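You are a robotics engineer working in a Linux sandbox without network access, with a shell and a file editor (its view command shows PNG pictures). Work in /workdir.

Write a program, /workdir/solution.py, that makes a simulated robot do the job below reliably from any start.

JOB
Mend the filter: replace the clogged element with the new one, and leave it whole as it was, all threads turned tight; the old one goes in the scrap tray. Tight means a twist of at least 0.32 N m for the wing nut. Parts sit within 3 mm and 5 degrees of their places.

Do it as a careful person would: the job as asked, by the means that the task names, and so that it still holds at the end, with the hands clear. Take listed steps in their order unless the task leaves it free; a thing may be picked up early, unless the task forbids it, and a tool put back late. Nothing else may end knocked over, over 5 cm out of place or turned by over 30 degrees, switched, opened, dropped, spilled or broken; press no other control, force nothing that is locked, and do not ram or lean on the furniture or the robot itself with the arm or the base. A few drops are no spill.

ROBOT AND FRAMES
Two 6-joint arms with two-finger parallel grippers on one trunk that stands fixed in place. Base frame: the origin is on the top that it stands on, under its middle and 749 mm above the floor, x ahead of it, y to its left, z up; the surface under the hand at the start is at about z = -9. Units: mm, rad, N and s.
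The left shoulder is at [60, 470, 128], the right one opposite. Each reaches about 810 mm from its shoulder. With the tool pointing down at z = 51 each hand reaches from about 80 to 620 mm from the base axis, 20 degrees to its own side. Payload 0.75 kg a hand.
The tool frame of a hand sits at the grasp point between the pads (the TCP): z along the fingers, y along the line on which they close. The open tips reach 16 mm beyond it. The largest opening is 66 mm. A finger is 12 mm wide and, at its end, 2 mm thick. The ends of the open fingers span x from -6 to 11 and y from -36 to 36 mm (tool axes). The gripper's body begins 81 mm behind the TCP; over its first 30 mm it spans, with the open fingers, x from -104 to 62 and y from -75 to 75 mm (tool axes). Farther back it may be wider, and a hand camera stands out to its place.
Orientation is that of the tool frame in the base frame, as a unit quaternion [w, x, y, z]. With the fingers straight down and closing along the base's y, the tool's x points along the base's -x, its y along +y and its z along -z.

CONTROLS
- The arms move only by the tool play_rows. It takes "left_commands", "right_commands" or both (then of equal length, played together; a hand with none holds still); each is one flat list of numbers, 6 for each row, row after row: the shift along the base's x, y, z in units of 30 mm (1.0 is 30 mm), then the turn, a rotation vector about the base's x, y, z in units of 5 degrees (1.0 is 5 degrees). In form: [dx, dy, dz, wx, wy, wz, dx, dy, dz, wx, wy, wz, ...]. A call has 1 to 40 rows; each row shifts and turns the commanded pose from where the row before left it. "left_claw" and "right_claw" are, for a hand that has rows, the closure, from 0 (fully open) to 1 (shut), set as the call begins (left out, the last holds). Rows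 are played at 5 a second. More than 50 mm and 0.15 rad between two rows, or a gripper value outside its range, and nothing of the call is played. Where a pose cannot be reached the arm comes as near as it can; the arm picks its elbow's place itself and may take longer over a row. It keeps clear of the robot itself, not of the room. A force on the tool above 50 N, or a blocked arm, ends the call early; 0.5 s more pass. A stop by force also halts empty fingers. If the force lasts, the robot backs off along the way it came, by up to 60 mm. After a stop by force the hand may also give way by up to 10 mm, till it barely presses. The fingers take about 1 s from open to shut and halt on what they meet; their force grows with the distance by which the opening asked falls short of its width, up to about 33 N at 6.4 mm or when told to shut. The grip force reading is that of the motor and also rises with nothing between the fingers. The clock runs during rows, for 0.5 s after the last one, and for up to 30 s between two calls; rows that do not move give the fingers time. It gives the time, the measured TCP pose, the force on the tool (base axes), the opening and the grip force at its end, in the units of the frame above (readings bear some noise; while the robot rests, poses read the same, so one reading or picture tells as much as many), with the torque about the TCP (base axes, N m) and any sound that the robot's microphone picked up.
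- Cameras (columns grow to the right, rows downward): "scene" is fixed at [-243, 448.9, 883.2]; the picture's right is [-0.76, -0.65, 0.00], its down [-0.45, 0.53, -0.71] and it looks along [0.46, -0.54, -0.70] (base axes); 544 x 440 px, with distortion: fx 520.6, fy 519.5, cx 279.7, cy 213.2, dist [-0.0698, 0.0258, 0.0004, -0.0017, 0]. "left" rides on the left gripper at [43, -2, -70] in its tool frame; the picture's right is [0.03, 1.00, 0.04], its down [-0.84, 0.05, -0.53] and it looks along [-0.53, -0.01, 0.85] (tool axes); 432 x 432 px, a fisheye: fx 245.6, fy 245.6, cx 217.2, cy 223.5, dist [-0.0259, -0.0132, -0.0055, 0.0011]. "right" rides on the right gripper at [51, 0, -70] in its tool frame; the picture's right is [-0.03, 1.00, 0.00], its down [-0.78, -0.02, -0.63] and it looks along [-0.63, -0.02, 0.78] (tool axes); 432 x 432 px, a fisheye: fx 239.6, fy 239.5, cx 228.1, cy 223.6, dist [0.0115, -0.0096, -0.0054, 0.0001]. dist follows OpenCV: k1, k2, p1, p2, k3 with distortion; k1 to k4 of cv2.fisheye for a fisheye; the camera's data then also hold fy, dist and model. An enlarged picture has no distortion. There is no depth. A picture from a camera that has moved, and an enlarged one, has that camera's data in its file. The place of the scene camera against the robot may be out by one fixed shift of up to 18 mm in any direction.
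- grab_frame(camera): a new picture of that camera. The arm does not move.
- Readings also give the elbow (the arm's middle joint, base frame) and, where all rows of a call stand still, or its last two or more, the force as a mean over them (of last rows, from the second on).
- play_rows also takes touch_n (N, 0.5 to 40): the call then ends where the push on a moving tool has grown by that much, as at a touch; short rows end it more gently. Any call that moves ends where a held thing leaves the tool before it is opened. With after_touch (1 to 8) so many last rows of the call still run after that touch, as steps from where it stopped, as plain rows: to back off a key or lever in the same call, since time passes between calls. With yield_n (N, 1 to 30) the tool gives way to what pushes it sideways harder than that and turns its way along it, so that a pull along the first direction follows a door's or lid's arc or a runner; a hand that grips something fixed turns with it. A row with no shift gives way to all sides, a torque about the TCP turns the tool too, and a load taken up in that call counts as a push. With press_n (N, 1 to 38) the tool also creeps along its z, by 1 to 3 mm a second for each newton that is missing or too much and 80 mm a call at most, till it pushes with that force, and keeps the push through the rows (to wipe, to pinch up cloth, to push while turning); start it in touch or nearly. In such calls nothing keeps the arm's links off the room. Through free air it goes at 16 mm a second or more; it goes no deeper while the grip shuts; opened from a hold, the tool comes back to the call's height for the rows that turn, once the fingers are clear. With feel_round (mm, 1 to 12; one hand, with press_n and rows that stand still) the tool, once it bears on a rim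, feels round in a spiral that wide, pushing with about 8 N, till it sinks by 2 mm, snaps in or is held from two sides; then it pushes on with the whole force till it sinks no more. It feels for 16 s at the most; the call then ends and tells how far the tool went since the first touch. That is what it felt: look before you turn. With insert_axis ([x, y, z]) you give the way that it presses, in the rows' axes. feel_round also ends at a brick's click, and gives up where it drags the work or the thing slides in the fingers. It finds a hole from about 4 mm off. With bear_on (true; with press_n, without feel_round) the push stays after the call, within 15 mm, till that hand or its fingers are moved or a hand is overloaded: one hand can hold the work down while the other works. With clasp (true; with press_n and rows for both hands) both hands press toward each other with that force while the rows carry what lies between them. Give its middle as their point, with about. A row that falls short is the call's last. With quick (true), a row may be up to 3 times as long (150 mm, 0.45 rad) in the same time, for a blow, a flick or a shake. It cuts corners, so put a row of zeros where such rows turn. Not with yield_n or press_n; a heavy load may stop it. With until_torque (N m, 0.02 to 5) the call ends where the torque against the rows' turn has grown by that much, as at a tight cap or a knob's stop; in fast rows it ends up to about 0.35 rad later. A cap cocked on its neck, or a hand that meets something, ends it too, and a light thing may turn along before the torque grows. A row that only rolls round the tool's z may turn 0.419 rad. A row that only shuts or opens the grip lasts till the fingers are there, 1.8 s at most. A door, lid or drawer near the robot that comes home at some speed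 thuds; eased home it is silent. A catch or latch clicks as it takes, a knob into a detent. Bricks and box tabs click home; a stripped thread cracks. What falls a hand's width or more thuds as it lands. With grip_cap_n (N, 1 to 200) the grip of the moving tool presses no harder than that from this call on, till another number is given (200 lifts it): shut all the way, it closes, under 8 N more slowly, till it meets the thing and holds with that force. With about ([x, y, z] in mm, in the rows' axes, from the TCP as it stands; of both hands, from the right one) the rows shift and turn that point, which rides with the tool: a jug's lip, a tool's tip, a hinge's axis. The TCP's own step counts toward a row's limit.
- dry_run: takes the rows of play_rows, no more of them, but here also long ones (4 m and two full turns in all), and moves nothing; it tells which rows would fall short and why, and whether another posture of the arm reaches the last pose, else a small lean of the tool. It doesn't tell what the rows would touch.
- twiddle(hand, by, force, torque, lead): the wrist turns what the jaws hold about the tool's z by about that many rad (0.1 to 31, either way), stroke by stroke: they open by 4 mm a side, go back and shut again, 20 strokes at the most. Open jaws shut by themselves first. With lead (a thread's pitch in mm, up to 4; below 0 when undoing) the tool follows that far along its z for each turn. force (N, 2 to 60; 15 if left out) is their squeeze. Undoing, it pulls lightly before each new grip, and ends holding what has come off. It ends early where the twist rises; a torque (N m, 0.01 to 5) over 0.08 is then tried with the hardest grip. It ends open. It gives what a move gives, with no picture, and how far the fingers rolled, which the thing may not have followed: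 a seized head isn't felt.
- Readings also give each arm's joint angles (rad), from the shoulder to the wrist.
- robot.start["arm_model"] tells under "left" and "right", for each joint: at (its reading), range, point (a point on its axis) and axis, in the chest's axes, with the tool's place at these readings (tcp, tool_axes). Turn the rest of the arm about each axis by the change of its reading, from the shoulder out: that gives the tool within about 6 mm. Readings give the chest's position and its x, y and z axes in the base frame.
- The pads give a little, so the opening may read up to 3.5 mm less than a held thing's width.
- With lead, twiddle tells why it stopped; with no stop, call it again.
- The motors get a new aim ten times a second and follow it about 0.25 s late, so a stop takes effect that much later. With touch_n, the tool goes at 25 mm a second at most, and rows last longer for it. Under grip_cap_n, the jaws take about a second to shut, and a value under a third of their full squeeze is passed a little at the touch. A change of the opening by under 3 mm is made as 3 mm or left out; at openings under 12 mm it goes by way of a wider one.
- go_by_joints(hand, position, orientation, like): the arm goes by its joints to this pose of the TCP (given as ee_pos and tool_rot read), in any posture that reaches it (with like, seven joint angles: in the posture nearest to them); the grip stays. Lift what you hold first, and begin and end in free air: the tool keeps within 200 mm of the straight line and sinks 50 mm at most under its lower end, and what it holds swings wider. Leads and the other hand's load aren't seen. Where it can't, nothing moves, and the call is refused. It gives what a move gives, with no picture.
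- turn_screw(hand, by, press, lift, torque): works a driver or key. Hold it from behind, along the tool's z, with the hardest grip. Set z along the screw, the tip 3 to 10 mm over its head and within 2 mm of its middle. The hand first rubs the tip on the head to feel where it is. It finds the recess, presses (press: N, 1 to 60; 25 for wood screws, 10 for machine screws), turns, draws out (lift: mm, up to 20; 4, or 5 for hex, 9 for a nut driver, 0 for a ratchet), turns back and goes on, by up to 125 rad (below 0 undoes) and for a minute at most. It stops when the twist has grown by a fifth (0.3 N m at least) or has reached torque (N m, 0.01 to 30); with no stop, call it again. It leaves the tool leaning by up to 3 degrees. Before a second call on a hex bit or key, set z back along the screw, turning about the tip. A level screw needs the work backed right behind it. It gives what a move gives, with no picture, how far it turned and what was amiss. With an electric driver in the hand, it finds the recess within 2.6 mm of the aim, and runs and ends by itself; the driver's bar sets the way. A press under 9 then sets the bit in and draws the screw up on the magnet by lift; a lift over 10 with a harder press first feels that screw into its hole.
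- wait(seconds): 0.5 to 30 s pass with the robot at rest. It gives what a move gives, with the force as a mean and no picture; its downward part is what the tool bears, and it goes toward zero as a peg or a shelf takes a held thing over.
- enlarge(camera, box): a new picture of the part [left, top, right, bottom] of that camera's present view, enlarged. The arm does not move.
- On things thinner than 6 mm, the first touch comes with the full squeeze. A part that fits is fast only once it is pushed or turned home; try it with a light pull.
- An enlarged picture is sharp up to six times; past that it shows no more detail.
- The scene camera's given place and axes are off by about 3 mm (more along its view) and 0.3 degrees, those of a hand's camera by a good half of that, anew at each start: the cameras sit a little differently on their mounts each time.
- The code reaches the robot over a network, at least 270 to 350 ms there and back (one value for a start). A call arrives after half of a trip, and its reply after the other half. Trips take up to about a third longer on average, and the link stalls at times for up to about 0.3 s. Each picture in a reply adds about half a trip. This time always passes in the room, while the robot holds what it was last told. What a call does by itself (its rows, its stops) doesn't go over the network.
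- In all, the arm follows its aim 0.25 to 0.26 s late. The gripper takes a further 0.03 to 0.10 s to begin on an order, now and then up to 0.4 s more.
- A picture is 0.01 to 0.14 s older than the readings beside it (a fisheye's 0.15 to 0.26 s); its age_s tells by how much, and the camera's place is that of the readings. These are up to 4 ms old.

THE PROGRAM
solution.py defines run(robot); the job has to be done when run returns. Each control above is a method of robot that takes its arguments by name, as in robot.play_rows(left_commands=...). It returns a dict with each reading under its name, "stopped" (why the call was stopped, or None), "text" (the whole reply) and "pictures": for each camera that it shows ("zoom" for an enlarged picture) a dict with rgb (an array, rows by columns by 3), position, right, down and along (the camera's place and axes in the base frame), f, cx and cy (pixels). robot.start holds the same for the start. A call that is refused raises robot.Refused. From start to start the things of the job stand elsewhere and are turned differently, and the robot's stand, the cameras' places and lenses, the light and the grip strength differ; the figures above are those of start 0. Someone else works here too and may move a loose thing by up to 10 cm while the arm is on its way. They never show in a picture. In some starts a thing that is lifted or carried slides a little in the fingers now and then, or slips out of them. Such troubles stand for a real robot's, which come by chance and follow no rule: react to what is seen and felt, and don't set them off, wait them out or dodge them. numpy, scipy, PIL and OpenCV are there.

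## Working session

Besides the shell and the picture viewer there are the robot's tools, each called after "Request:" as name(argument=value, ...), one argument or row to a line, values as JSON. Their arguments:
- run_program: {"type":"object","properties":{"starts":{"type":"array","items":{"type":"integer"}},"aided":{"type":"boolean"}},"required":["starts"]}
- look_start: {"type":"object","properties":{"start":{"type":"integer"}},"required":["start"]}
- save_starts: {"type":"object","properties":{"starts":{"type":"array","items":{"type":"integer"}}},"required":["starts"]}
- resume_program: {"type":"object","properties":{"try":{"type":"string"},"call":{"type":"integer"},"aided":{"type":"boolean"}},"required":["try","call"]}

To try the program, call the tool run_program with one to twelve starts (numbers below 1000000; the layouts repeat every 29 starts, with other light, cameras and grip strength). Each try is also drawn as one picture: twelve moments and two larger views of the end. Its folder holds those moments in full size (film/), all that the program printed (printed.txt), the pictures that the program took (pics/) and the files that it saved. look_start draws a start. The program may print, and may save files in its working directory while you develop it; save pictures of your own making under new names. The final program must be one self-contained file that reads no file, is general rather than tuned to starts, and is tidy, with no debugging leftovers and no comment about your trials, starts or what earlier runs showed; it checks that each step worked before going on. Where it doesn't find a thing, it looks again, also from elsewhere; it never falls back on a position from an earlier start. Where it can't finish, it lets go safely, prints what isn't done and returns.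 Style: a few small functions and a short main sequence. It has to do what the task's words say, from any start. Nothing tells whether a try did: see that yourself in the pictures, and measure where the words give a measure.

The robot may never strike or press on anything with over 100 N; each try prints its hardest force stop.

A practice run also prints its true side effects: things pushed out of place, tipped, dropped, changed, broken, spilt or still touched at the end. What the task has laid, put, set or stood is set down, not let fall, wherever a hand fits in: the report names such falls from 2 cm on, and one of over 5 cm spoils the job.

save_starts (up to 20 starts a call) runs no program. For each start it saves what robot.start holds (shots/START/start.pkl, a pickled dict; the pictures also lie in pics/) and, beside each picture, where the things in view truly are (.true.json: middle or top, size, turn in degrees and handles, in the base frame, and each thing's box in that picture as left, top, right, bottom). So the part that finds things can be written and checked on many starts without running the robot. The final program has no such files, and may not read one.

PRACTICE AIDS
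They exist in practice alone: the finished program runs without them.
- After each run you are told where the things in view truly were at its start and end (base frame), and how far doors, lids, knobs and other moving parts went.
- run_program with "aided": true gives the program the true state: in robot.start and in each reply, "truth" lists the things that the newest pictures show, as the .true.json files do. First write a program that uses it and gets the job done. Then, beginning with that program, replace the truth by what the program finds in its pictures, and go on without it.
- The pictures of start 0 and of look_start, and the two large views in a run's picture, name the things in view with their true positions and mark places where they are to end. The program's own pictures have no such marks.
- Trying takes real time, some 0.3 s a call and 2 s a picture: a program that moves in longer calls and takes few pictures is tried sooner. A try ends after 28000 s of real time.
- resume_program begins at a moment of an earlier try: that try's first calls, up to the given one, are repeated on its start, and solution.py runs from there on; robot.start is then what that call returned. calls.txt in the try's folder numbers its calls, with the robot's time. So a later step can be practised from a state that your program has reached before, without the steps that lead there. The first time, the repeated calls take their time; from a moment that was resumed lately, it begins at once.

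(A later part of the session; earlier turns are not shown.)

View /workdir/v/m.png

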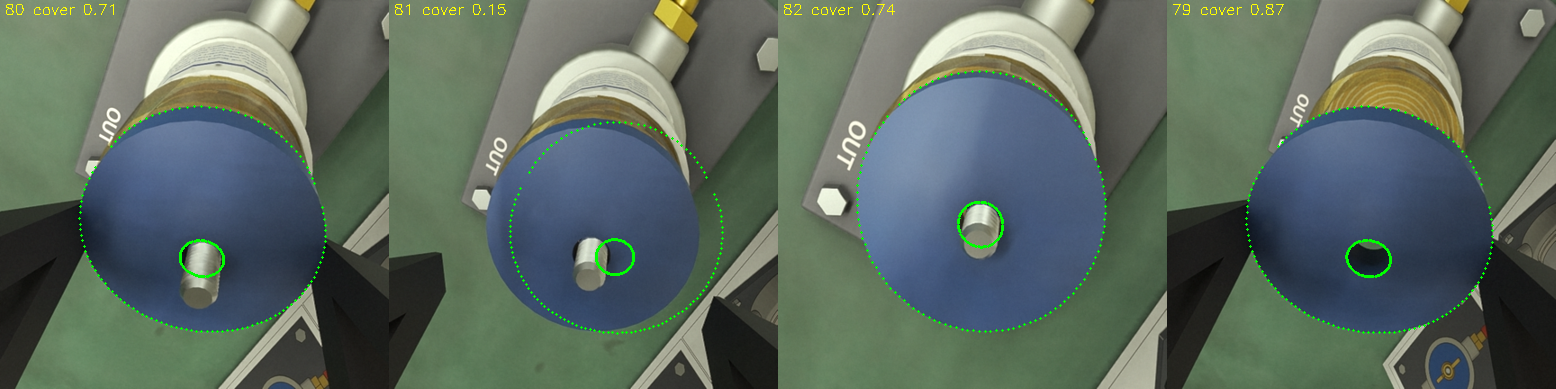

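```bash
cd /workdir && cat mk.sh && wc -l src/* dev/* && ls runs | tail -20
```

```text
cd /workdir; cat src/*.py dev/dbg.py > solution.py; python3 -B -c "import solution"
   86 src/a_geom.py
  111 src/b_view.py
  172 src/c_shapes.py
  206 src/d_arm.py
  116 src/e_cal.py
  177 src/f_bench.py
  173 src/g_hand.py
   88 src/h_nut.py
  131 src/i_main.py
   44 dev/dbg.py
   28 dev/e1.py
   21 dev/e10.py
   24 dev/e11.py
   27 dev/e2.py
   26 dev/e3.py
   23 dev/e4.py
   45 dev/e5.py
   11 dev/e6.py
   16 dev/e7.py
    8 dev/e8.py
   23 dev/e9.py
   41 dev/lib0.py
    9 dev/probe.py
    5 dev/resume.py
 1611 total
021_start18
021_start19
021_start2
021_start20
021_start21
021_start22
021_start23
022_start2
023_start2
024_start22
025_start22
026_start22
027_start18
027_start5
027_start9
028_start24
028_start25
028_start26
028_start27
029_start24
```

```bash
cd /workdir && cat src/a_*.py src/b_*.py src/c_*.py
```

```text
"""Replaces the clogged element of the diesel filter. Lengths are in mm, angles in rad."""
import contextlib
import itertools
from functools import partial

import cv2
import numpy as np
from scipy import ndimage
from scipy.optimize import least_squares
from scipy.spatial import ConvexHull
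from scipy.spatial.transform import Rotation

X, Y, Z = np.eye(3)


class Trouble(Exception):
    """A step did not work."""


# ---------------------------------------------------------------- poses

def rot(vector):
    return Rotation.from_rotvec(vector).as_matrix()


def rotvec(matrix):
    return Rotation.from_matrix(matrix).as_rotvec()


def pose(place=(0, 0, 0), axes=np.eye(3)):
    result = np.eye(4)
    result[:3, :3], result[:3, 3] = axes, place
    return result


def axes_pose(place, axes):
    """The pose with the given, slightly rounded, x, y and z axes."""
    return pose(place, Rotation.from_matrix(np.transpose(axes)).as_matrix())


def turn(vector):
    return pose(axes=rot(vector))


def step_pose(step):
    return pose(step[:3], rot(step[3:6]))


def step_of(change):
    return np.r_[change[:3, 3], rotvec(change[:3, :3])]


def raised(frame, height):
    return pose(Z * height) @ frame


def heading(vector):
    return np.arctan2(vector[1], vector[0])


def level(frame):
    return pose(frame[:3, 3], rot(Z * heading(frame[:, 0])))


def apply(frame, points):
    return np.asarray(points) @ frame[:3, :3].T + frame[:3, 3]


def norm(vectors):
    return np.linalg.norm(vectors, axis=-1)


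def across(points, point):
    """Level distances."""
    return norm((points - point)[..., :2])


def unit(vectors):
    return vectors / np.maximum(norm(vectors), 1e-9)[..., None]


def wrap(angle, period=2 * np.pi):
    return (angle + period / 2) % period - period / 2


inv = np.linalg.inv


# ---------------------------------------------------------------- pictures

class View:
    """A picture with its lens and the pose of its camera."""

    def __init__(self, picture, gains=1.0):
        self.lens = picture
        self.image = cv2.GaussianBlur(np.asarray(picture["rgb"], np.float32), (0, 0), 0.7) * np.float32(gains)
        self.camera = axes_pose(picture["position"], [picture[k] for k in ("right", "down", "along")])

    def project(self, points):
        lens, local = self.lens, apply(inv(self.camera), points)
        flat = local[..., :2] / np.maximum(local[..., 2:], 1e-3)
        radius = np.maximum(norm(flat), 1e-9)[..., None]
        if lens.get("model") == "fisheye":
            angle = np.arctan(radius)
            flat = flat / radius * angle * np.polyval([*lens["dist"][::-1], 1], np.minimum(angle, 1.1) ** 2)
        elif "dist" in lens:
            flat = flat * np.polyval([lens["dist"][1], lens["dist"][0], 1], np.minimum(radius, 1) ** 2)
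        return flat * [lens["f"], lens.get("fy", lens["f"])] + [lens["cx"], lens["cy"]]

    def sample(self, pixels):
        """The colours at these pixels; NaN outside the picture."""
        at = [pixels[..., 1], pixels[..., 0]]
        return np.stack([ndimage.map_coordinates(self.image[..., c], at, order=1, cval=np.nan) for c in range(3)], -1)

    def tinge(self, points, tint):
        """How strongly the picture has this tint at these points, whatever its brightness; 0 outside it."""
        colours = self.sample(self.project(points))
        return np.nan_to_num(colours @ tint / (colours.mean(-1) + 20))


def edge_offsets(view, pixels, normals, tints, reach):
    """For each pixel: how far along its normal the likeliest edge lies, and how clear that is (0 to 1)."""
    steps = np.arange(-2 * reach - 2, 2 * reach + 2.1, 0.5)
    line = pixels[:, None] + steps[:, None] * normals[:, None]
    beside = (normals[:, ::-1] * [1, -1])[:, None]
    colours = np.mean([view.sample(line + k * beside) for k in (-1.5, 0, 1.5)], 0)
    fall = np.nan_to_num(colours[:, :-4] - colours[:, 4:])
    signal = np.where(tints.any(1)[:, None], np.einsum("nkc,nc->nk", fall, tints), norm(fall) / 2)
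    before, middle, after = signal[:, :-2], signal[:, 1:-1], signal[:, 2:]
    peaks = (middle > before) & (middle >= after) & (middle > 2)
    places = steps[3:-3] + 0.25 * (after - before) / np.maximum(2 * middle - before - after, 1e-6) * peaks
    best = np.argmax(peaks * np.sqrt(np.abs(middle)) * np.exp(-0.5 * (places / reach) ** 2), 1)
    best = np.arange(len(best)), best
    return places[best], peaks[best] * np.clip((middle[best] - 2) / 5, 0, 1)


def fit(view, outline, guess, slack, reach=4.0):
    """Slides an outline from its guessed pose onto the edges of the picture.

    slack: how far the guess may be off along and about its own axes; reach: how far to seek edges.
    Returns the pose and the share of the outline that shows there.
    """
    frame, stiffness = guess, np.diag(1 / np.square(slack))
    for stage in range(9):
        points, tangents, tints = outline(apply(inv(frame), view.camera[:3, 3]))
        pixels = view.project(apply(frame, points))
        normals = unit(view.project(apply(frame, points + 0.1 * tangents)) - pixels)[:, ::-1] * [-1, 1]
        slopes = np.transpose([((view.project(apply(frame @ step_pose(step), points)) - pixels) * normals).sum(1)
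                               for step in np.eye(6) * 1e-4]) / 1e-4
        width = max(1.5, reach * np.median(norm(slopes[:, :3])) * 0.65 ** stage)
        offsets, clear = edge_offsets(view, pixels, normals, tints, width)
        step = np.zeros(6)
        for _ in range(5):
            weights = clear / (1 + ((offsets - slopes @ step) / (0.7 * width)) ** 2) ** 2 / (0.5 * width) ** 2
            pull = slopes.T @ (weights * offsets) - stiffness @ step_of(inv(guess) @ frame)
            step = np.linalg.solve(slopes.T * weights @ slopes + stiffness, pull)
        frame = frame @ step_pose(step)
    view.dbg = pixels, normals, offsets, clear, slopes @ step  # DEBUG
    return frame, np.mean(clear * (np.abs(offsets - slopes @ step) < 1.2))


def scores(view, outline, frames, gap=3.0):
    """How well (-1 to 1) the colours on both sides of the outline suit each of these neighbouring poses."""
    edge = outline(apply(inv(frames[len(frames) // 2]), view.camera[:3, 3]))
    points, tangents, tints = edge[:, ::1 + edge.shape[1] // 90]
    outward = gap * np.cross(tangents, Z)
    inner, outer = (view.sample(view.project(side @ frames[:, :3, :3].transpose(0, 2, 1) + frames[:, None, :3, 3]))
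                    for side in (points - outward, points + outward))
    contrast = np.nan_to_num(((inner - outer) * tints).sum(-1))
    return np.mean(contrast / (np.abs(contrast) + 8), 1)


def likeliest(view, outline, frames, count, apart, gap=3.0):
    """So many of the poses that score best, no two of them close together."""
    if count and len(frames):
        marks = scores(view, outline, frames, gap)
        for _ in range(min(count, len(frames))):
            best = frames[marks.argmax()]
            marks[norm((frames - best)[:, :3, 3]) < apart] = -1
            yield best


def clearest(fits):
    return max(fits, key=lambda result: result[1])


def grid(reach, spacing):
    """Level offsets within a circle."""
    line = np.arange(-(reach // spacing), reach // spacing + 1) * spacing
    offsets = np.array(list(itertools.product(line, line, [0.0])))
    return offsets[norm(offsets) <= reach]


def shifted(frame, offsets):
    frames = np.tile(frame, (len(offsets), 1, 1))
    frames[:, :3, 3] += offsets
    return frames


# ---------------------------------------------------------------- outlines
# An outline maps the place of the eye to edge points, their tangents (the thing lies on their left)
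# and tints: the mix of red, green and blue in which the thing exceeds what lies beside it.

ANY, BRIGHT, DARK = (0, 0, 0), (0.2, 0.2, 0.2), (-0.3, -0.3, -0.3)
NOT_GREEN, BLUE, BRASS, AMBER = (0.5, -1, 0.5), (-0.3, -0.7, 1), (0.7, 0.1, -0.6), (0.9, -0.3, -0.5)


def edges(starts, ends, tint):
    return np.array([(starts + ends) / 2, unit(ends - starts), np.broadcast_to(tint, starts.shape)])


def path(corners, tint, spacing=3.0):
    sides = [np.linspace(a, b, 2 + int(norm(np.subtract(b, a)) / spacing)) for a, b in zip(corners, corners[1:])]
    return np.hstack([edges(side[:-1], side[1:], tint) for side in sides])


def circle(radius, height, tint, count=72, centre=(0, 0)):
    angles = np.linspace(0, 2 * np.pi, count + 1)
    points = np.c_[radius * np.cos(angles), radius * np.sin(angles), 0 * angles] + [*centre, height]
    return edges(points[:-1], points[1:], tint)


def hull(frame, radius, *heights, count=12):
    """Points round an upright cylinder."""
    return apply(frame, np.vstack([circle(radius, height, ANY, count)[0] for height in heights]))


def facing(rim, eye):
    """Which of the walls under a level rim the eye sees."""
    return ((eye - rim[0]) * np.cross(rim[1], Z)).sum(1) > 0


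def silhouette(rim, depth, eye):
    """The outline of an upright prism: its top rim, or its foot where the wall shows."""
    rim[0, facing(rim, eye), 2] -= depth
    return rim


def unhidden(outline, eye, radius, top):
    """The part of an outline that a cylinder round the z axis does not hide."""
    points, sight = outline[0], eye - outline[0]
    nearest = -(points * sight)[:, :2].sum(1) / np.maximum(norm(sight[:, :2]) ** 2, 1e-9)
    nearest = np.clip(nearest, 0, np.maximum((top - points[:, 2]) / sight[:, 2], 0))
    return outline[:, norm((points + sight * nearest[:, None])[:, :2]) > radius]


def base_outline(eye, hidden=(31, 134)):
    """The plate, its bolts and the seat, at nominal size; the origin is on the table under the stud."""
    plate = path([(75, 55, 5), (-75, 55, 5), (-75, -55, 5), (75, -55, 5), (75, 55, 5)], NOT_GREEN)
    hexagon = [(6.24 * np.cos(a), 6.24 * np.sin(a), 12.1) for a in np.arange(7) * np.pi / 3]
    tops = [path(np.add(hexagon, (x, y, 0)), BRIGHT, 4) for x in (-63.1, 63.1) for y in (-43.1, 43.1)]
    return unhidden(np.hstack([silhouette(plate, 3.4, eye), circle(34.3, 35.7, BRIGHT, 36), *tops]), eye, *hidden)


def filter_outline(eye):
    return np.hstack([base_outline(eye), silhouette(circle(29, 128.9, BLUE, 120), 8.9, eye)])


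def scaled(outline, scale):
    return lambda eye: outline(eye / scale) * np.array([scale, 1, 1])[:, None, None]


def fingers_outline(width):
    finger = np.add([(12.2, 10.46, -4.1), (8.3, 1.5, 15.75), (8.3, -0.05, 15.75), (-1.5, -0.16, 15.5),
                     (-17.85, 4.42, -29.1)], Y * width / 2)
    both = np.hstack([path(finger, DARK, 1), path(finger[::-1] * [1, -1, 1], DARK, 1)])
    return lambda eye: both


def cover_rim(eye):
    return silhouette(circle(29, 8.9, BLUE, 120), 8.9, eye)


def cover_outline(eye):
    """The hole's mouth, high on the dome, tells an upright cover from an overturned one."""
    return np.hstack([cover_rim(eye), circle(5.1, 13, DARK, 120)])


WING = np.array([(7.7, 14.4), (12.15, 23.45), (13.95, 24.2), (19.5, 24.45), (21.2, 21.7), (21.8, 15.4)])


def wing_outline(eye, way):
    side, half_turn = np.insert(WING, 1, -1.85, 1), np.array([way, way, 1])
    seen = np.flatnonzero(((eye * half_turn - side[1:]) * np.cross(np.diff(side, axis=0), Y)).sum(1) > 0)
    side = side[seen.min(initial=2):seen.max(initial=2) + 2]
    return path(np.vstack([side, side[::-1] * [1, -1, 1]]) * half_turn, BRASS, 1.5)


def nut_outline(eye):
    foot = near_half(circle(9.4, 0, BRASS, 36), eye)
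    return np.hstack([circle(7.1, 13.4, BRASS, 36), circle(4.35, 13.4, np.negative(BRASS), 24),
                      foot[:, np.abs(foot[0, :, 1]) > 3], wing_outline(eye, 1), wing_outline(eye, -1)])


def flanks(eye, low, high, tint, radius):
    """The two upright edges of a cylinder."""
    bearing, half = np.arctan2(eye[1], eye[0]), np.arccos(min(radius / max(norm(eye[:2]), 1), 0.99))
    left, right = (rot(Z * (bearing + angle)) @ X * radius for angle in (-half, half))
    return np.hstack([path([left + Z * high, left + Z * low], tint), path([right + Z * low, right + Z * high], tint)])


def near_half(rim, eye):
    return rim[:, facing(rim, eye)]


def ring_outline(eye):
    return np.hstack([silhouette(circle(29, 25.3, AMBER, 120), 25.3, eye), flanks(eye, 2, 23, AMBER, 29),
                      near_half(circle(25.3, 25.3, np.negative(AMBER)), eye)])


def element_outline(eye, rim, pleats):
    top = circle(29, 56.7, rim, 90)
    top[2, facing(top, eye)] = BRIGHT
    return np.hstack([top, circle(26.25, 57.8, pleats, 48), circle(11, 57.8, np.negative(pleats), 30),
                      circle(5.15, 54.7, DARK, 16), near_half(circle(29, 1.3, ANY, 90), eye),
                      flanks(eye, 8, 46, ANY, 28.5)])


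def old_outline(eye):
    return element_outline(eye, ANY, DARK)


def new_outline(eye):
    return element_outline(eye, BRIGHT, BRASS)


def cover_underside(eye):
    return np.hstack([silhouette(circle(29, 14, BLUE, 120), 8.9, eye), circle(5.1, 12.5, DARK, 60),
                      circle(7.1, 14.5, DARK, 60)])


def side_outline(eye, pieces, tint):
    """The outline of convex pieces, each given by its corners, for an eye on the side of +x."""
    def shadow(points):
        return np.roll(points - eye, -1, 1) / (points - eye)[:, :1]

    hulls = [ConvexHull(shadow(piece)[:, :2]) for piece in pieces]
    edge = np.hstack([path(piece[[*h.vertices, h.vertices[0]]], tint, 2) for piece, h in zip(pieces, hulls)])
    return edge[:, np.all([(shadow(edge[0]) @ h.equations.T).max(1) > -1e-6 for h in hulls], 0)]


def nut_side(eye):
    wing = np.array([(x, y, z) for y, z in [(6, 11), *WING, (9, 1.2)] for x in (-1.1, 1.1)])
    hub = np.vstack([hull(pose(), 9.2, 0, 1.2, count=24), hull(pose(), 7.2, 13.2, count=24)])
    return side_outline(eye, [hub, wing, wing * [1, -1, 1]], BRASS)


def cover_side(eye):
    return side_outline(eye, [hull(pose(), 28.9, 0, 9.4, count=48)], BLUE)


def ring_side(eye):
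    return side_outline(eye, [hull(pose(), 28.9, 0, 25.4, count=48)], AMBER)


def element_side(eye):
    """The stripe tells the top from the foot."""
    stripe = np.hstack([circle(28.3, 43, DARK, 120), circle(28.3, 45.3, BRIGHT, 120)])
    return np.hstack([side_outline(eye, [hull(pose(), 28.8, 0.3, 57.5, count=48)], AMBER), near_half(stripe, eye)])


def lying(outline, pivot, height=29.0, angle=np.pi / 2):
    """A side outline for the thing toppled toward -x, with this point of its axis so high over the origin."""
    body = pose(Z * height, rot(-Y * angle)) @ pose(-Z * pivot)

    def turned(eye):
        points, tangents, tints = outline(apply(inv(body), eye))
        return np.array([apply(body, points), tangents @ body[:3, :3].T, tints])
    return turned
```

```bash
cd /workdir && cat src/d_*.py src/e_*.py
```

```text
# ---------------------------------------------------------------- arms

DOWN = np.diag([-1.0, 1.0, -1.0])
TIP = 16.0
LINK_WEIGHTS = 7.8, 7.4, 6.9
SAG = np.array([0, 3.6, 0, 2.2, 0, 0, 0]) / 1000
FRICTION = np.array([5.2, 9, 0, 6.5, 0.7, 1, 4.5]) / 1000
HAND_BOXES = np.array([[(-104, -75, -230), (70, 75, -81)], [(-25, -55, -81), (20, 55, TIP)],
                       [(30, -25, -100), (70, 25, -55)]])
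MAST = np.vstack([hull(pose(), 52, 15, 45), hull(pose(), 27, *range(70, 700, 30))])


def clearance(tool, points):
    """How far the hand keeps off these points; below 0 if they lie inside it."""
    local = apply(inv(tool), points)[:, None]
    outside = np.maximum(HAND_BOXES[:, 0] - local, local - HAND_BOXES[:, 1])
    return np.min(norm(np.maximum(outside, 0)) + np.minimum(outside.max(-1), 0))


class Arm:
    """One arm, driven in true poses: it corrects for its joints' offsets, sag and friction."""

    def __init__(self, robot, side):
        self.robot, self.side = robot, side
        self.model = {key: np.array(value) for key, value in robot.start["arm_model"][side].items()}
        self.chest = pose(robot.start["chest position"])
        self.shoulder = apply(self.chest, self.model["point"][1])
        self.home = self.shoulder * [1, 0.75, 0] + [190, 0, 330]
        self.sense = np.sign(self.model["axis"][6] @ self.model["tool_axes"][2])
        self.errors = np.zeros(14)
        self.part = None
        self.bias = np.zeros(7)
        self.note(robot.start)
        self.aim = self.joints
        self.hold_still()
        first = View(robot.start["pictures"][side])
        self.mount = inv(self.tool) @ first.camera
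        fingers = np.vstack([grid(5, 0.5) + (12, y, -25) for y in (-50, 50)])
        grey = np.nanmedian(first.sample(first.project(apply(self.tool, fingers))), 0) + 5
        self.gains = np.clip(grey.mean() / grey, 0.8, 1.25)

    def chain(self, joints):
        """The tool's pose, and a point on each joint's axis and that axis."""
        frames = [self.chest]
        for point, axes in zip(self.model["point"], rot(self.model["axis"] * (joints - self.model["at"])[:, None])):
            frames.append(frames[-1] @ pose(point - axes @ point, axes))
        points = np.array([apply(f, p) for f, p in zip(frames, self.model["point"])])
        axes = np.array([f[:3, :3] @ a for f, a in zip(frames, self.model["axis"])])
        return frames[-1] @ axes_pose(self.model["tcp"], self.model["tool_axes"]), points, axes

    def load(self, joints):
        """The torque of the arm's own weight on each joint."""
        tool, points, axes = self.chain(joints)
        middles = points[[1, 3]].mean(0), points[[3, 5]].mean(0), apply(tool, (-10, 0, -130))
        return sum((np.cross(middle - points, -Z * weight) * axes).sum(1) * (np.arange(7) <= last) / 1000
                   for middle, weight, last in zip(middles, LINK_WEIGHTS, (1, 3, 6)))

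    def bend(self, joints):
        """By how much the joints truly stand off these readings."""
        return self.errors[:7] + self.errors[7:] * self.load(joints)

    def true_pose(self, joints):
        return self.chain(joints + self.bend(joints))[0]

    @property
    def tool(self):
        return self.true_pose(self.joints)

    def solve(self, target, joints):
        """The joint angles near the given ones that put the chain's tool at the target."""
        for _ in range(30):
            tool, points, axes = self.chain(joints)
            miss = np.r_[target[:3, 3] - tool[:3, 3], 200 * rotvec(target[:3, :3] @ tool[:3, :3].T)]
            if norm(miss) < 0.01:
                return joints
            step = np.linalg.lstsq(np.c_[np.cross(axes, tool[:3, 3] - points), 200 * axes].T, miss, rcond=1e-6)[0]
            joints = joints + step * min(1, 0.3 / np.abs(step).max())
        raise Trouble(f"the {self.side} arm does not reach {target[:3, 3].round()}")

    def note(self, reply):
        w, x, y, z = reply[self.side + "_tool_rot"]
        read = pose(reply[self.side + "_ee_pos"], Rotation.from_quat([x, y, z, w]).as_matrix())
        self.joints = self.solve(read, np.array(reply[self.side + "_joint angles"]))
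        self.width = reply[self.side + "_width"]
        self.push = reply[self.side + "_contact_force"][2]
        self.twist = reply[self.side + "_ft_torque"][2]
        self.reply = reply

    def hold_still(self):
        """Commands the present pose outright, so that the rows that follow start from a known command."""
        aim = self.joints - SAG * self.load(self.joints)
        tool = self.chain(aim)[0]
        orientation = np.roll(Rotation.from_matrix(tool[:3, :3]).as_quat(), 1)
        with contextlib.suppress(self.robot.Refused):
            self.note(self.robot.go_by_joints(hand=self.side, position=tool[:3, 3].tolist(),
                                              orientation=orientation.tolist(), like=aim.tolist()))
            self.aim = aim
        self.aim is aim or print('REFUSED')  # DEBUG

    def play(self, aims, **options):
        """Sends the motors through these joint angles, one to a row."""
        poses, rows = [self.chain(aim)[0] for aim in [self.aim, *aims]], []
        for a, b in zip(poses, poses[1:]):
            row = np.r_[(b - a)[:3, 3] / 30, np.degrees(rotvec(b[:3, :3] @ a[:3, :3].T)) / 5]
            count = 1 + int(max(norm(row[:3]), norm(row[3:])) / 1.65)
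            rows += [row / count] * count
        for first in range(0, len(rows), 40):
            commands = {self.side + "_commands": np.ravel(rows[first:first + 40]).tolist()}
            self.note(self.robot.play_rows(**commands, **options))
            if reason := self.reply["stopped"]:
                self.aim = self.joints
                self.hold_still()
                raise Trouble(reason)
        self.aim = aims[-1]

    def roll_to(self, target):
        """How far the wrist has to turn for this pose."""
        return self.sense * (wrap(self.solve(target, self.joints)[6] - self.errors[6]) - self.joints[6])

    def course(self, target, pace):
        """The joint readings along the straight way to a pose, and the share of the way at each."""
        start, roll = self.tool, self.roll_to(target)
        shift, swing = (target - start)[:3, 3], rotvec(target[:3, :3] @ rot(-Z * roll) @ start[:3, :3].T)
        count = 1 + int(1.5 * max(norm(shift), 200 * norm(swing + roll * target[:3, 2])) / pace)
        parts, course = np.polyval([-2, 3, 0, 0], np.linspace(0, 1, count + 1)), [self.joints]
        for part in parts[1:]:
            axes = rot(part * swing) @ start[:3, :3] @ rot(Z * part * roll)
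            true = self.solve(pose(start[:3, 3] + part * shift, axes), course[-1])
            course.append(true - self.bend(true - self.bend(true)))
        return np.clip(course, *self.model["range"].T), parts

    def move(self, target, pace=26.0, free=True):
        """Moves the tool to a pose, leading each joint by its friction; learns from moves in free air."""
        course, parts = self.course(target, pace)
        rates = np.diff(course, axis=0) / np.diff(parts)[:, None]
        leads = np.sign(rates) * (np.abs(rates) > 0.0012) * FRICTION
        aims = [joints + self.bias + lead - SAG * self.load(joints) for joints, lead in zip(course[1:], leads)]
        self.play(aims + aims[-1:] * 2)
        if free:
            self.bias = np.clip(self.bias + 0.4 * (course[-1] - self.joints), -0.012, 0.012)

    def settle(self, target, within=0.5, height=1.0, pace=26.0):
        """Moves to a pose in free air and corrects till the tool is about that close to it."""
        for leeway in np.linspace(1, 2, 12):
            miss = norm((target - self.tool)[:3, 3] / [within, within, height])
            swing = norm(rotvec(target[:3, :3] @ self.tool[:3, :3].T))
            if max(miss, 50 * swing / within) < leeway:
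                return
            self.move(target, pace)

    def lower(self, target, beyond=0.0):
        """Goes down to a pose or beyond it in short steps, till something bears the tool; returns the way left."""
        pushes, lead, left = [3.0], 0.0, (self.tool - target)[2, 3]
        while left > 1 - beyond and lead < 8:
            before, wanted = left, max(left - np.clip(left / 3, 2.5, 6), -beyond)
            self.move(raised(target, wanted - lead), 5, free=False)
            left = (self.tool - target)[2, 3]
            LOW.append('%.1f/%.0f/%.0f' % (left, self.push, lead))  # DEBUG
            if left < before - 1:
                pushes.append(self.push)
            elif self.push > np.percentile(pushes, 30) + 7:
                break
            lead = max(0, lead + 0.4 * (left - wanted))
        print('    lower', *LOW[-7:]); LOW.clear()  # DEBUG
        return left

    def rise(self, height, pace=8.0):
        """Moves straight up; returns how far the tool followed."""
        before = self.tool
        self.move(raised(before, height), pace, free=False)
        return (self.tool - before)[2, 3]

    def roll(self, angle, pace=0.14):
        """Turns the wrist alone, clockwise from above; a push or pull on the tool stays."""
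        aims = np.linspace(self.aim, self.aim + self.sense * angle * np.eye(7)[6], 2 + int(abs(angle) / pace))
        self.play([*aims[1:], aims[-1]])

    def claw(self, closure):
        self.play([self.aim] * 3, **{self.side + "_claw": closure})

    def hand(self, place, yaw=0.0, lean=0.0):
        """The pose with the fingers down, turned by yaw from the arm's heading and leaning outward."""
        return pose(place, rot(Z * (heading(place - self.shoulder) + yaw)) @ rot(-Y * lean) @ DOWN)

    def reaches(self, tool):
        """Whether the arm takes this pose with both its elbow and its wrist still bent."""
        wrist = apply(tool, (0, 0, -200)) - self.shoulder
        forearm = rot(unit(np.cross(Z, wrist)) * np.arccos(min(norm(wrist) / 606, 1))) @ unit(wrist)
        return norm(wrist) < 588 and norm(wrist[:2]) > 170 and forearm @ tool[:3, 2] < np.cos(0.33)

    def look(self, points=None):
        """A picture of the hand's camera, enlarged onto these points if any are given."""
        if points is None:
            view = View(self.robot.grab_frame(camera=self.side)["pictures"][self.side], self.gains)
        else:
            whole = View(self.robot.start["pictures"][self.side])
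            whole.camera = self.tool @ self.mount
            pixels, size = whole.project(points), len(whole.image)
            half = np.clip(np.ptp(pixels, axis=0).max() / 2, 36, 150)
            middle = np.clip((pixels.min(0) + pixels.max(0)) / 2, half, size - half)
            box = np.r_[middle - half, middle + half].astype(int).tolist()
            view = View(self.robot.enlarge(camera=self.side, box=box)["pictures"]["zoom"], self.gains)
        view.camera = self.tool @ self.mount
        return view


# ---------------------------------------------------------------- finding the filter, calibrating on it


def rest(arm, yaw=0.0):
    """Takes the hand up and out of the way, where it looks over the table."""
    arm.move(arm.hand(arm.home, yaw))


def measure_mount(arm):
    """Corrects the camera's place on the hand by where it shows the fingers."""
    for yaw in (0, 0.6, -0.6):
        rest(arm, yaw)
        view = arm.look(hull(arm.tool, 40, -10, TIP))
        seen, share = fit(view, fingers_outline(arm.width), arm.tool, [2.5] * 3 + [0.003] * 3)
        share > 0.8 or print('mount', share, step_of(inv(arm.tool) @ seen))  # DEBUG
        if share > 0.6:
            arm.mount = inv(seen) @ view.camera
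            return
    raise Trouble(f"the {arm.side} camera does not show the fingers")


def spot_filter(view, guess, reach):
    """The likeliest pose of the whole filter near a guess, as fit returns it."""
    yaws, found = np.array([pose(-120 * Z, rot(Z * yaw)) for yaw in np.arange(-20, 20) * np.pi / 40]), []
    for cover in likeliest(view, cover_rim, shifted(raised(guess, 120), grid(reach, 3.5)), 1 + reach // 80, 40):
        cover = fit(view, cover_rim, cover, [20, 20, 10, 0.01, 0.01, 0.01])[0]
        bases = np.vstack([cover @ turn(lean) @ yaws for lean in grid(0.16, 0.025)])
        base = bases[scores(view, base_outline, bases).argmax()]
        found.append(fit(view, filter_outline, base, [20, 20, 30, 0.05, 0.05, 0.2]))
    return clearest(found)


def calibrate(arms, sightings, base):
    """Fits the arms' errors to their sightings of the filter; returns its pose, its scale and the misfit."""
    def unpack(values):
        for arm, errors in zip(arms, values[5:].reshape(2, 14)):
            arm.errors = errors
        return pose(values[:3]) @ base @ turn(Z * values[3]), 1 + values[4]

    def misfits(values):
        frame, scale = unpack(values)
        cameras = [step_of(inv(arm.true_pose(joints) @ arm.mount) @ frame @ pose(seen[:3, 3] * scale, seen[:3, :3]))
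                   for arm, joints, seen in sightings]
        return np.r_[np.ravel(np.divide(cameras, [0.3] * 3 + [0.0013] * 3)), values / spread]

    joint_spread = [0.02, 0.015, 1, 0.03, 0.06, 0.06, 0.06, 1, 0.002, 1, 0.008, 0.01, 0.01, 0.01]
    spread = np.array([30, 30, 15, 0.2, 0.1] + joint_spread * 2)
    result = least_squares(misfits, np.zeros(33), x_scale=spread, loss="soft_l1", f_scale=2, max_nfev=25)
    return *unpack(result.x), np.percentile(np.abs(result.fun), 85)


def viewpoint(arm, place, yaw=0.0, lean=0.0):
    """A pose of the hand at this place; farther back and leaning if the arm is too short, and clear of the mast."""
    outward = unit((place - arm.shoulder) * [1, 1, 0])
    for ahead in range(0, 100, 5):
        tools = (arm.hand(place + X * ahead - outward * 130 * more, yaw * (1 - 0.7 * more), lean + more)
                 for more in np.linspace(0, 0.9, 31))
        tool = next(filter(arm.reaches, tools), None)
        if tool is not None and clearance(tool, MAST) > 15:
            return tool
    raise Trouble(f"the {arm.side} arm does not reach {np.round(place)}")


VIEWPOINTS = (((-10, 0, 250), 0, 0), ((-30, 45, 225), -0.7, 0), ((-90, 0, 225), 0, 0.35),
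              ((-30, -45, 225), 0.7, 0), ((5, 0, 210), 0.3, 0), ((-5, 0, 205), -0.3, 0))


def sight_filter(arm, base):
    """Looks at the filter from several sides; returns the joints and the camera's pose against it for each."""
    sightings, guess = [], base
    for offset, yaw, lean in VIEWPOINTS:
        place = base[:3, 3] + arm.hand(base[:3, 3])[:3, :3] @ DOWN @ offset
        arm.settle(viewpoint(arm, place, yaw, lean), 3, 6)
        view = arm.look(np.vstack([hull(guess, 95, 0, 0), hull(guess, 40, 130, 130)]))
        seen, share = spot_filter(view, guess, 60)
        share > 0.55 or print('sight', arm.side, share, seen[:3, 3])  # DEBUG
        if share > 0.55:
            sightings.append((arm, arm.joints, inv(seen) @ view.camera))
            guess = pose(seen[:3, 3], base[:3, :3])
    arm.move(raised(arm.tool, 10))
    rest(arm)
    return sightings


def find_filter(robot, arms):
    """Roughly where the filter stands, from the first pictures or else from new ones."""
    def views():
        yield from (View(robot.start["pictures"][name]) for name in ("right", "left", "scene"))
        for arm, yaw in itertools.product(arms, (0, 0.5, -0.5)):
            rest(arm, yaw)
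            yield arm.look()

    for view in views():
        seen, share = spot_filter(view, pose(250 * X), 330)
        if share > 0.65:
            eye = view.camera[:3, 3]
            place = eye + (seen[:3, 3] - eye) * eye[2] / (eye[2] - seen[2, 3])
            return pose(place, rot(Z * np.arctan2(seen[1, 0], seen[0, 0])))
    raise Trouble("the filter was not found")


def survey(robot):
    """Calibrates both arms; returns them, the filter's pose and its size against the nominal one."""
    arms = [Arm(robot, side) for side in ("left", "right")]
    for arm in arms:
        measure_mount(arm)
    base = find_filter(robot, arms)
    for allowed in (2, 3, 5):
        left, right = (sight_filter(arm, base) for arm in arms)
        base, scale, misfit = calibrate(arms, left + right, base)
        print('cal', base[:3, 3], '%.2f %.2f' % (58 * scale, misfit), len(left), len(right))  # DEBUG
        if misfit < allowed and min(len(left), len(right)) >= 3:
            return arms, base, scale
    raise Trouble("the filter could not be measured")
```

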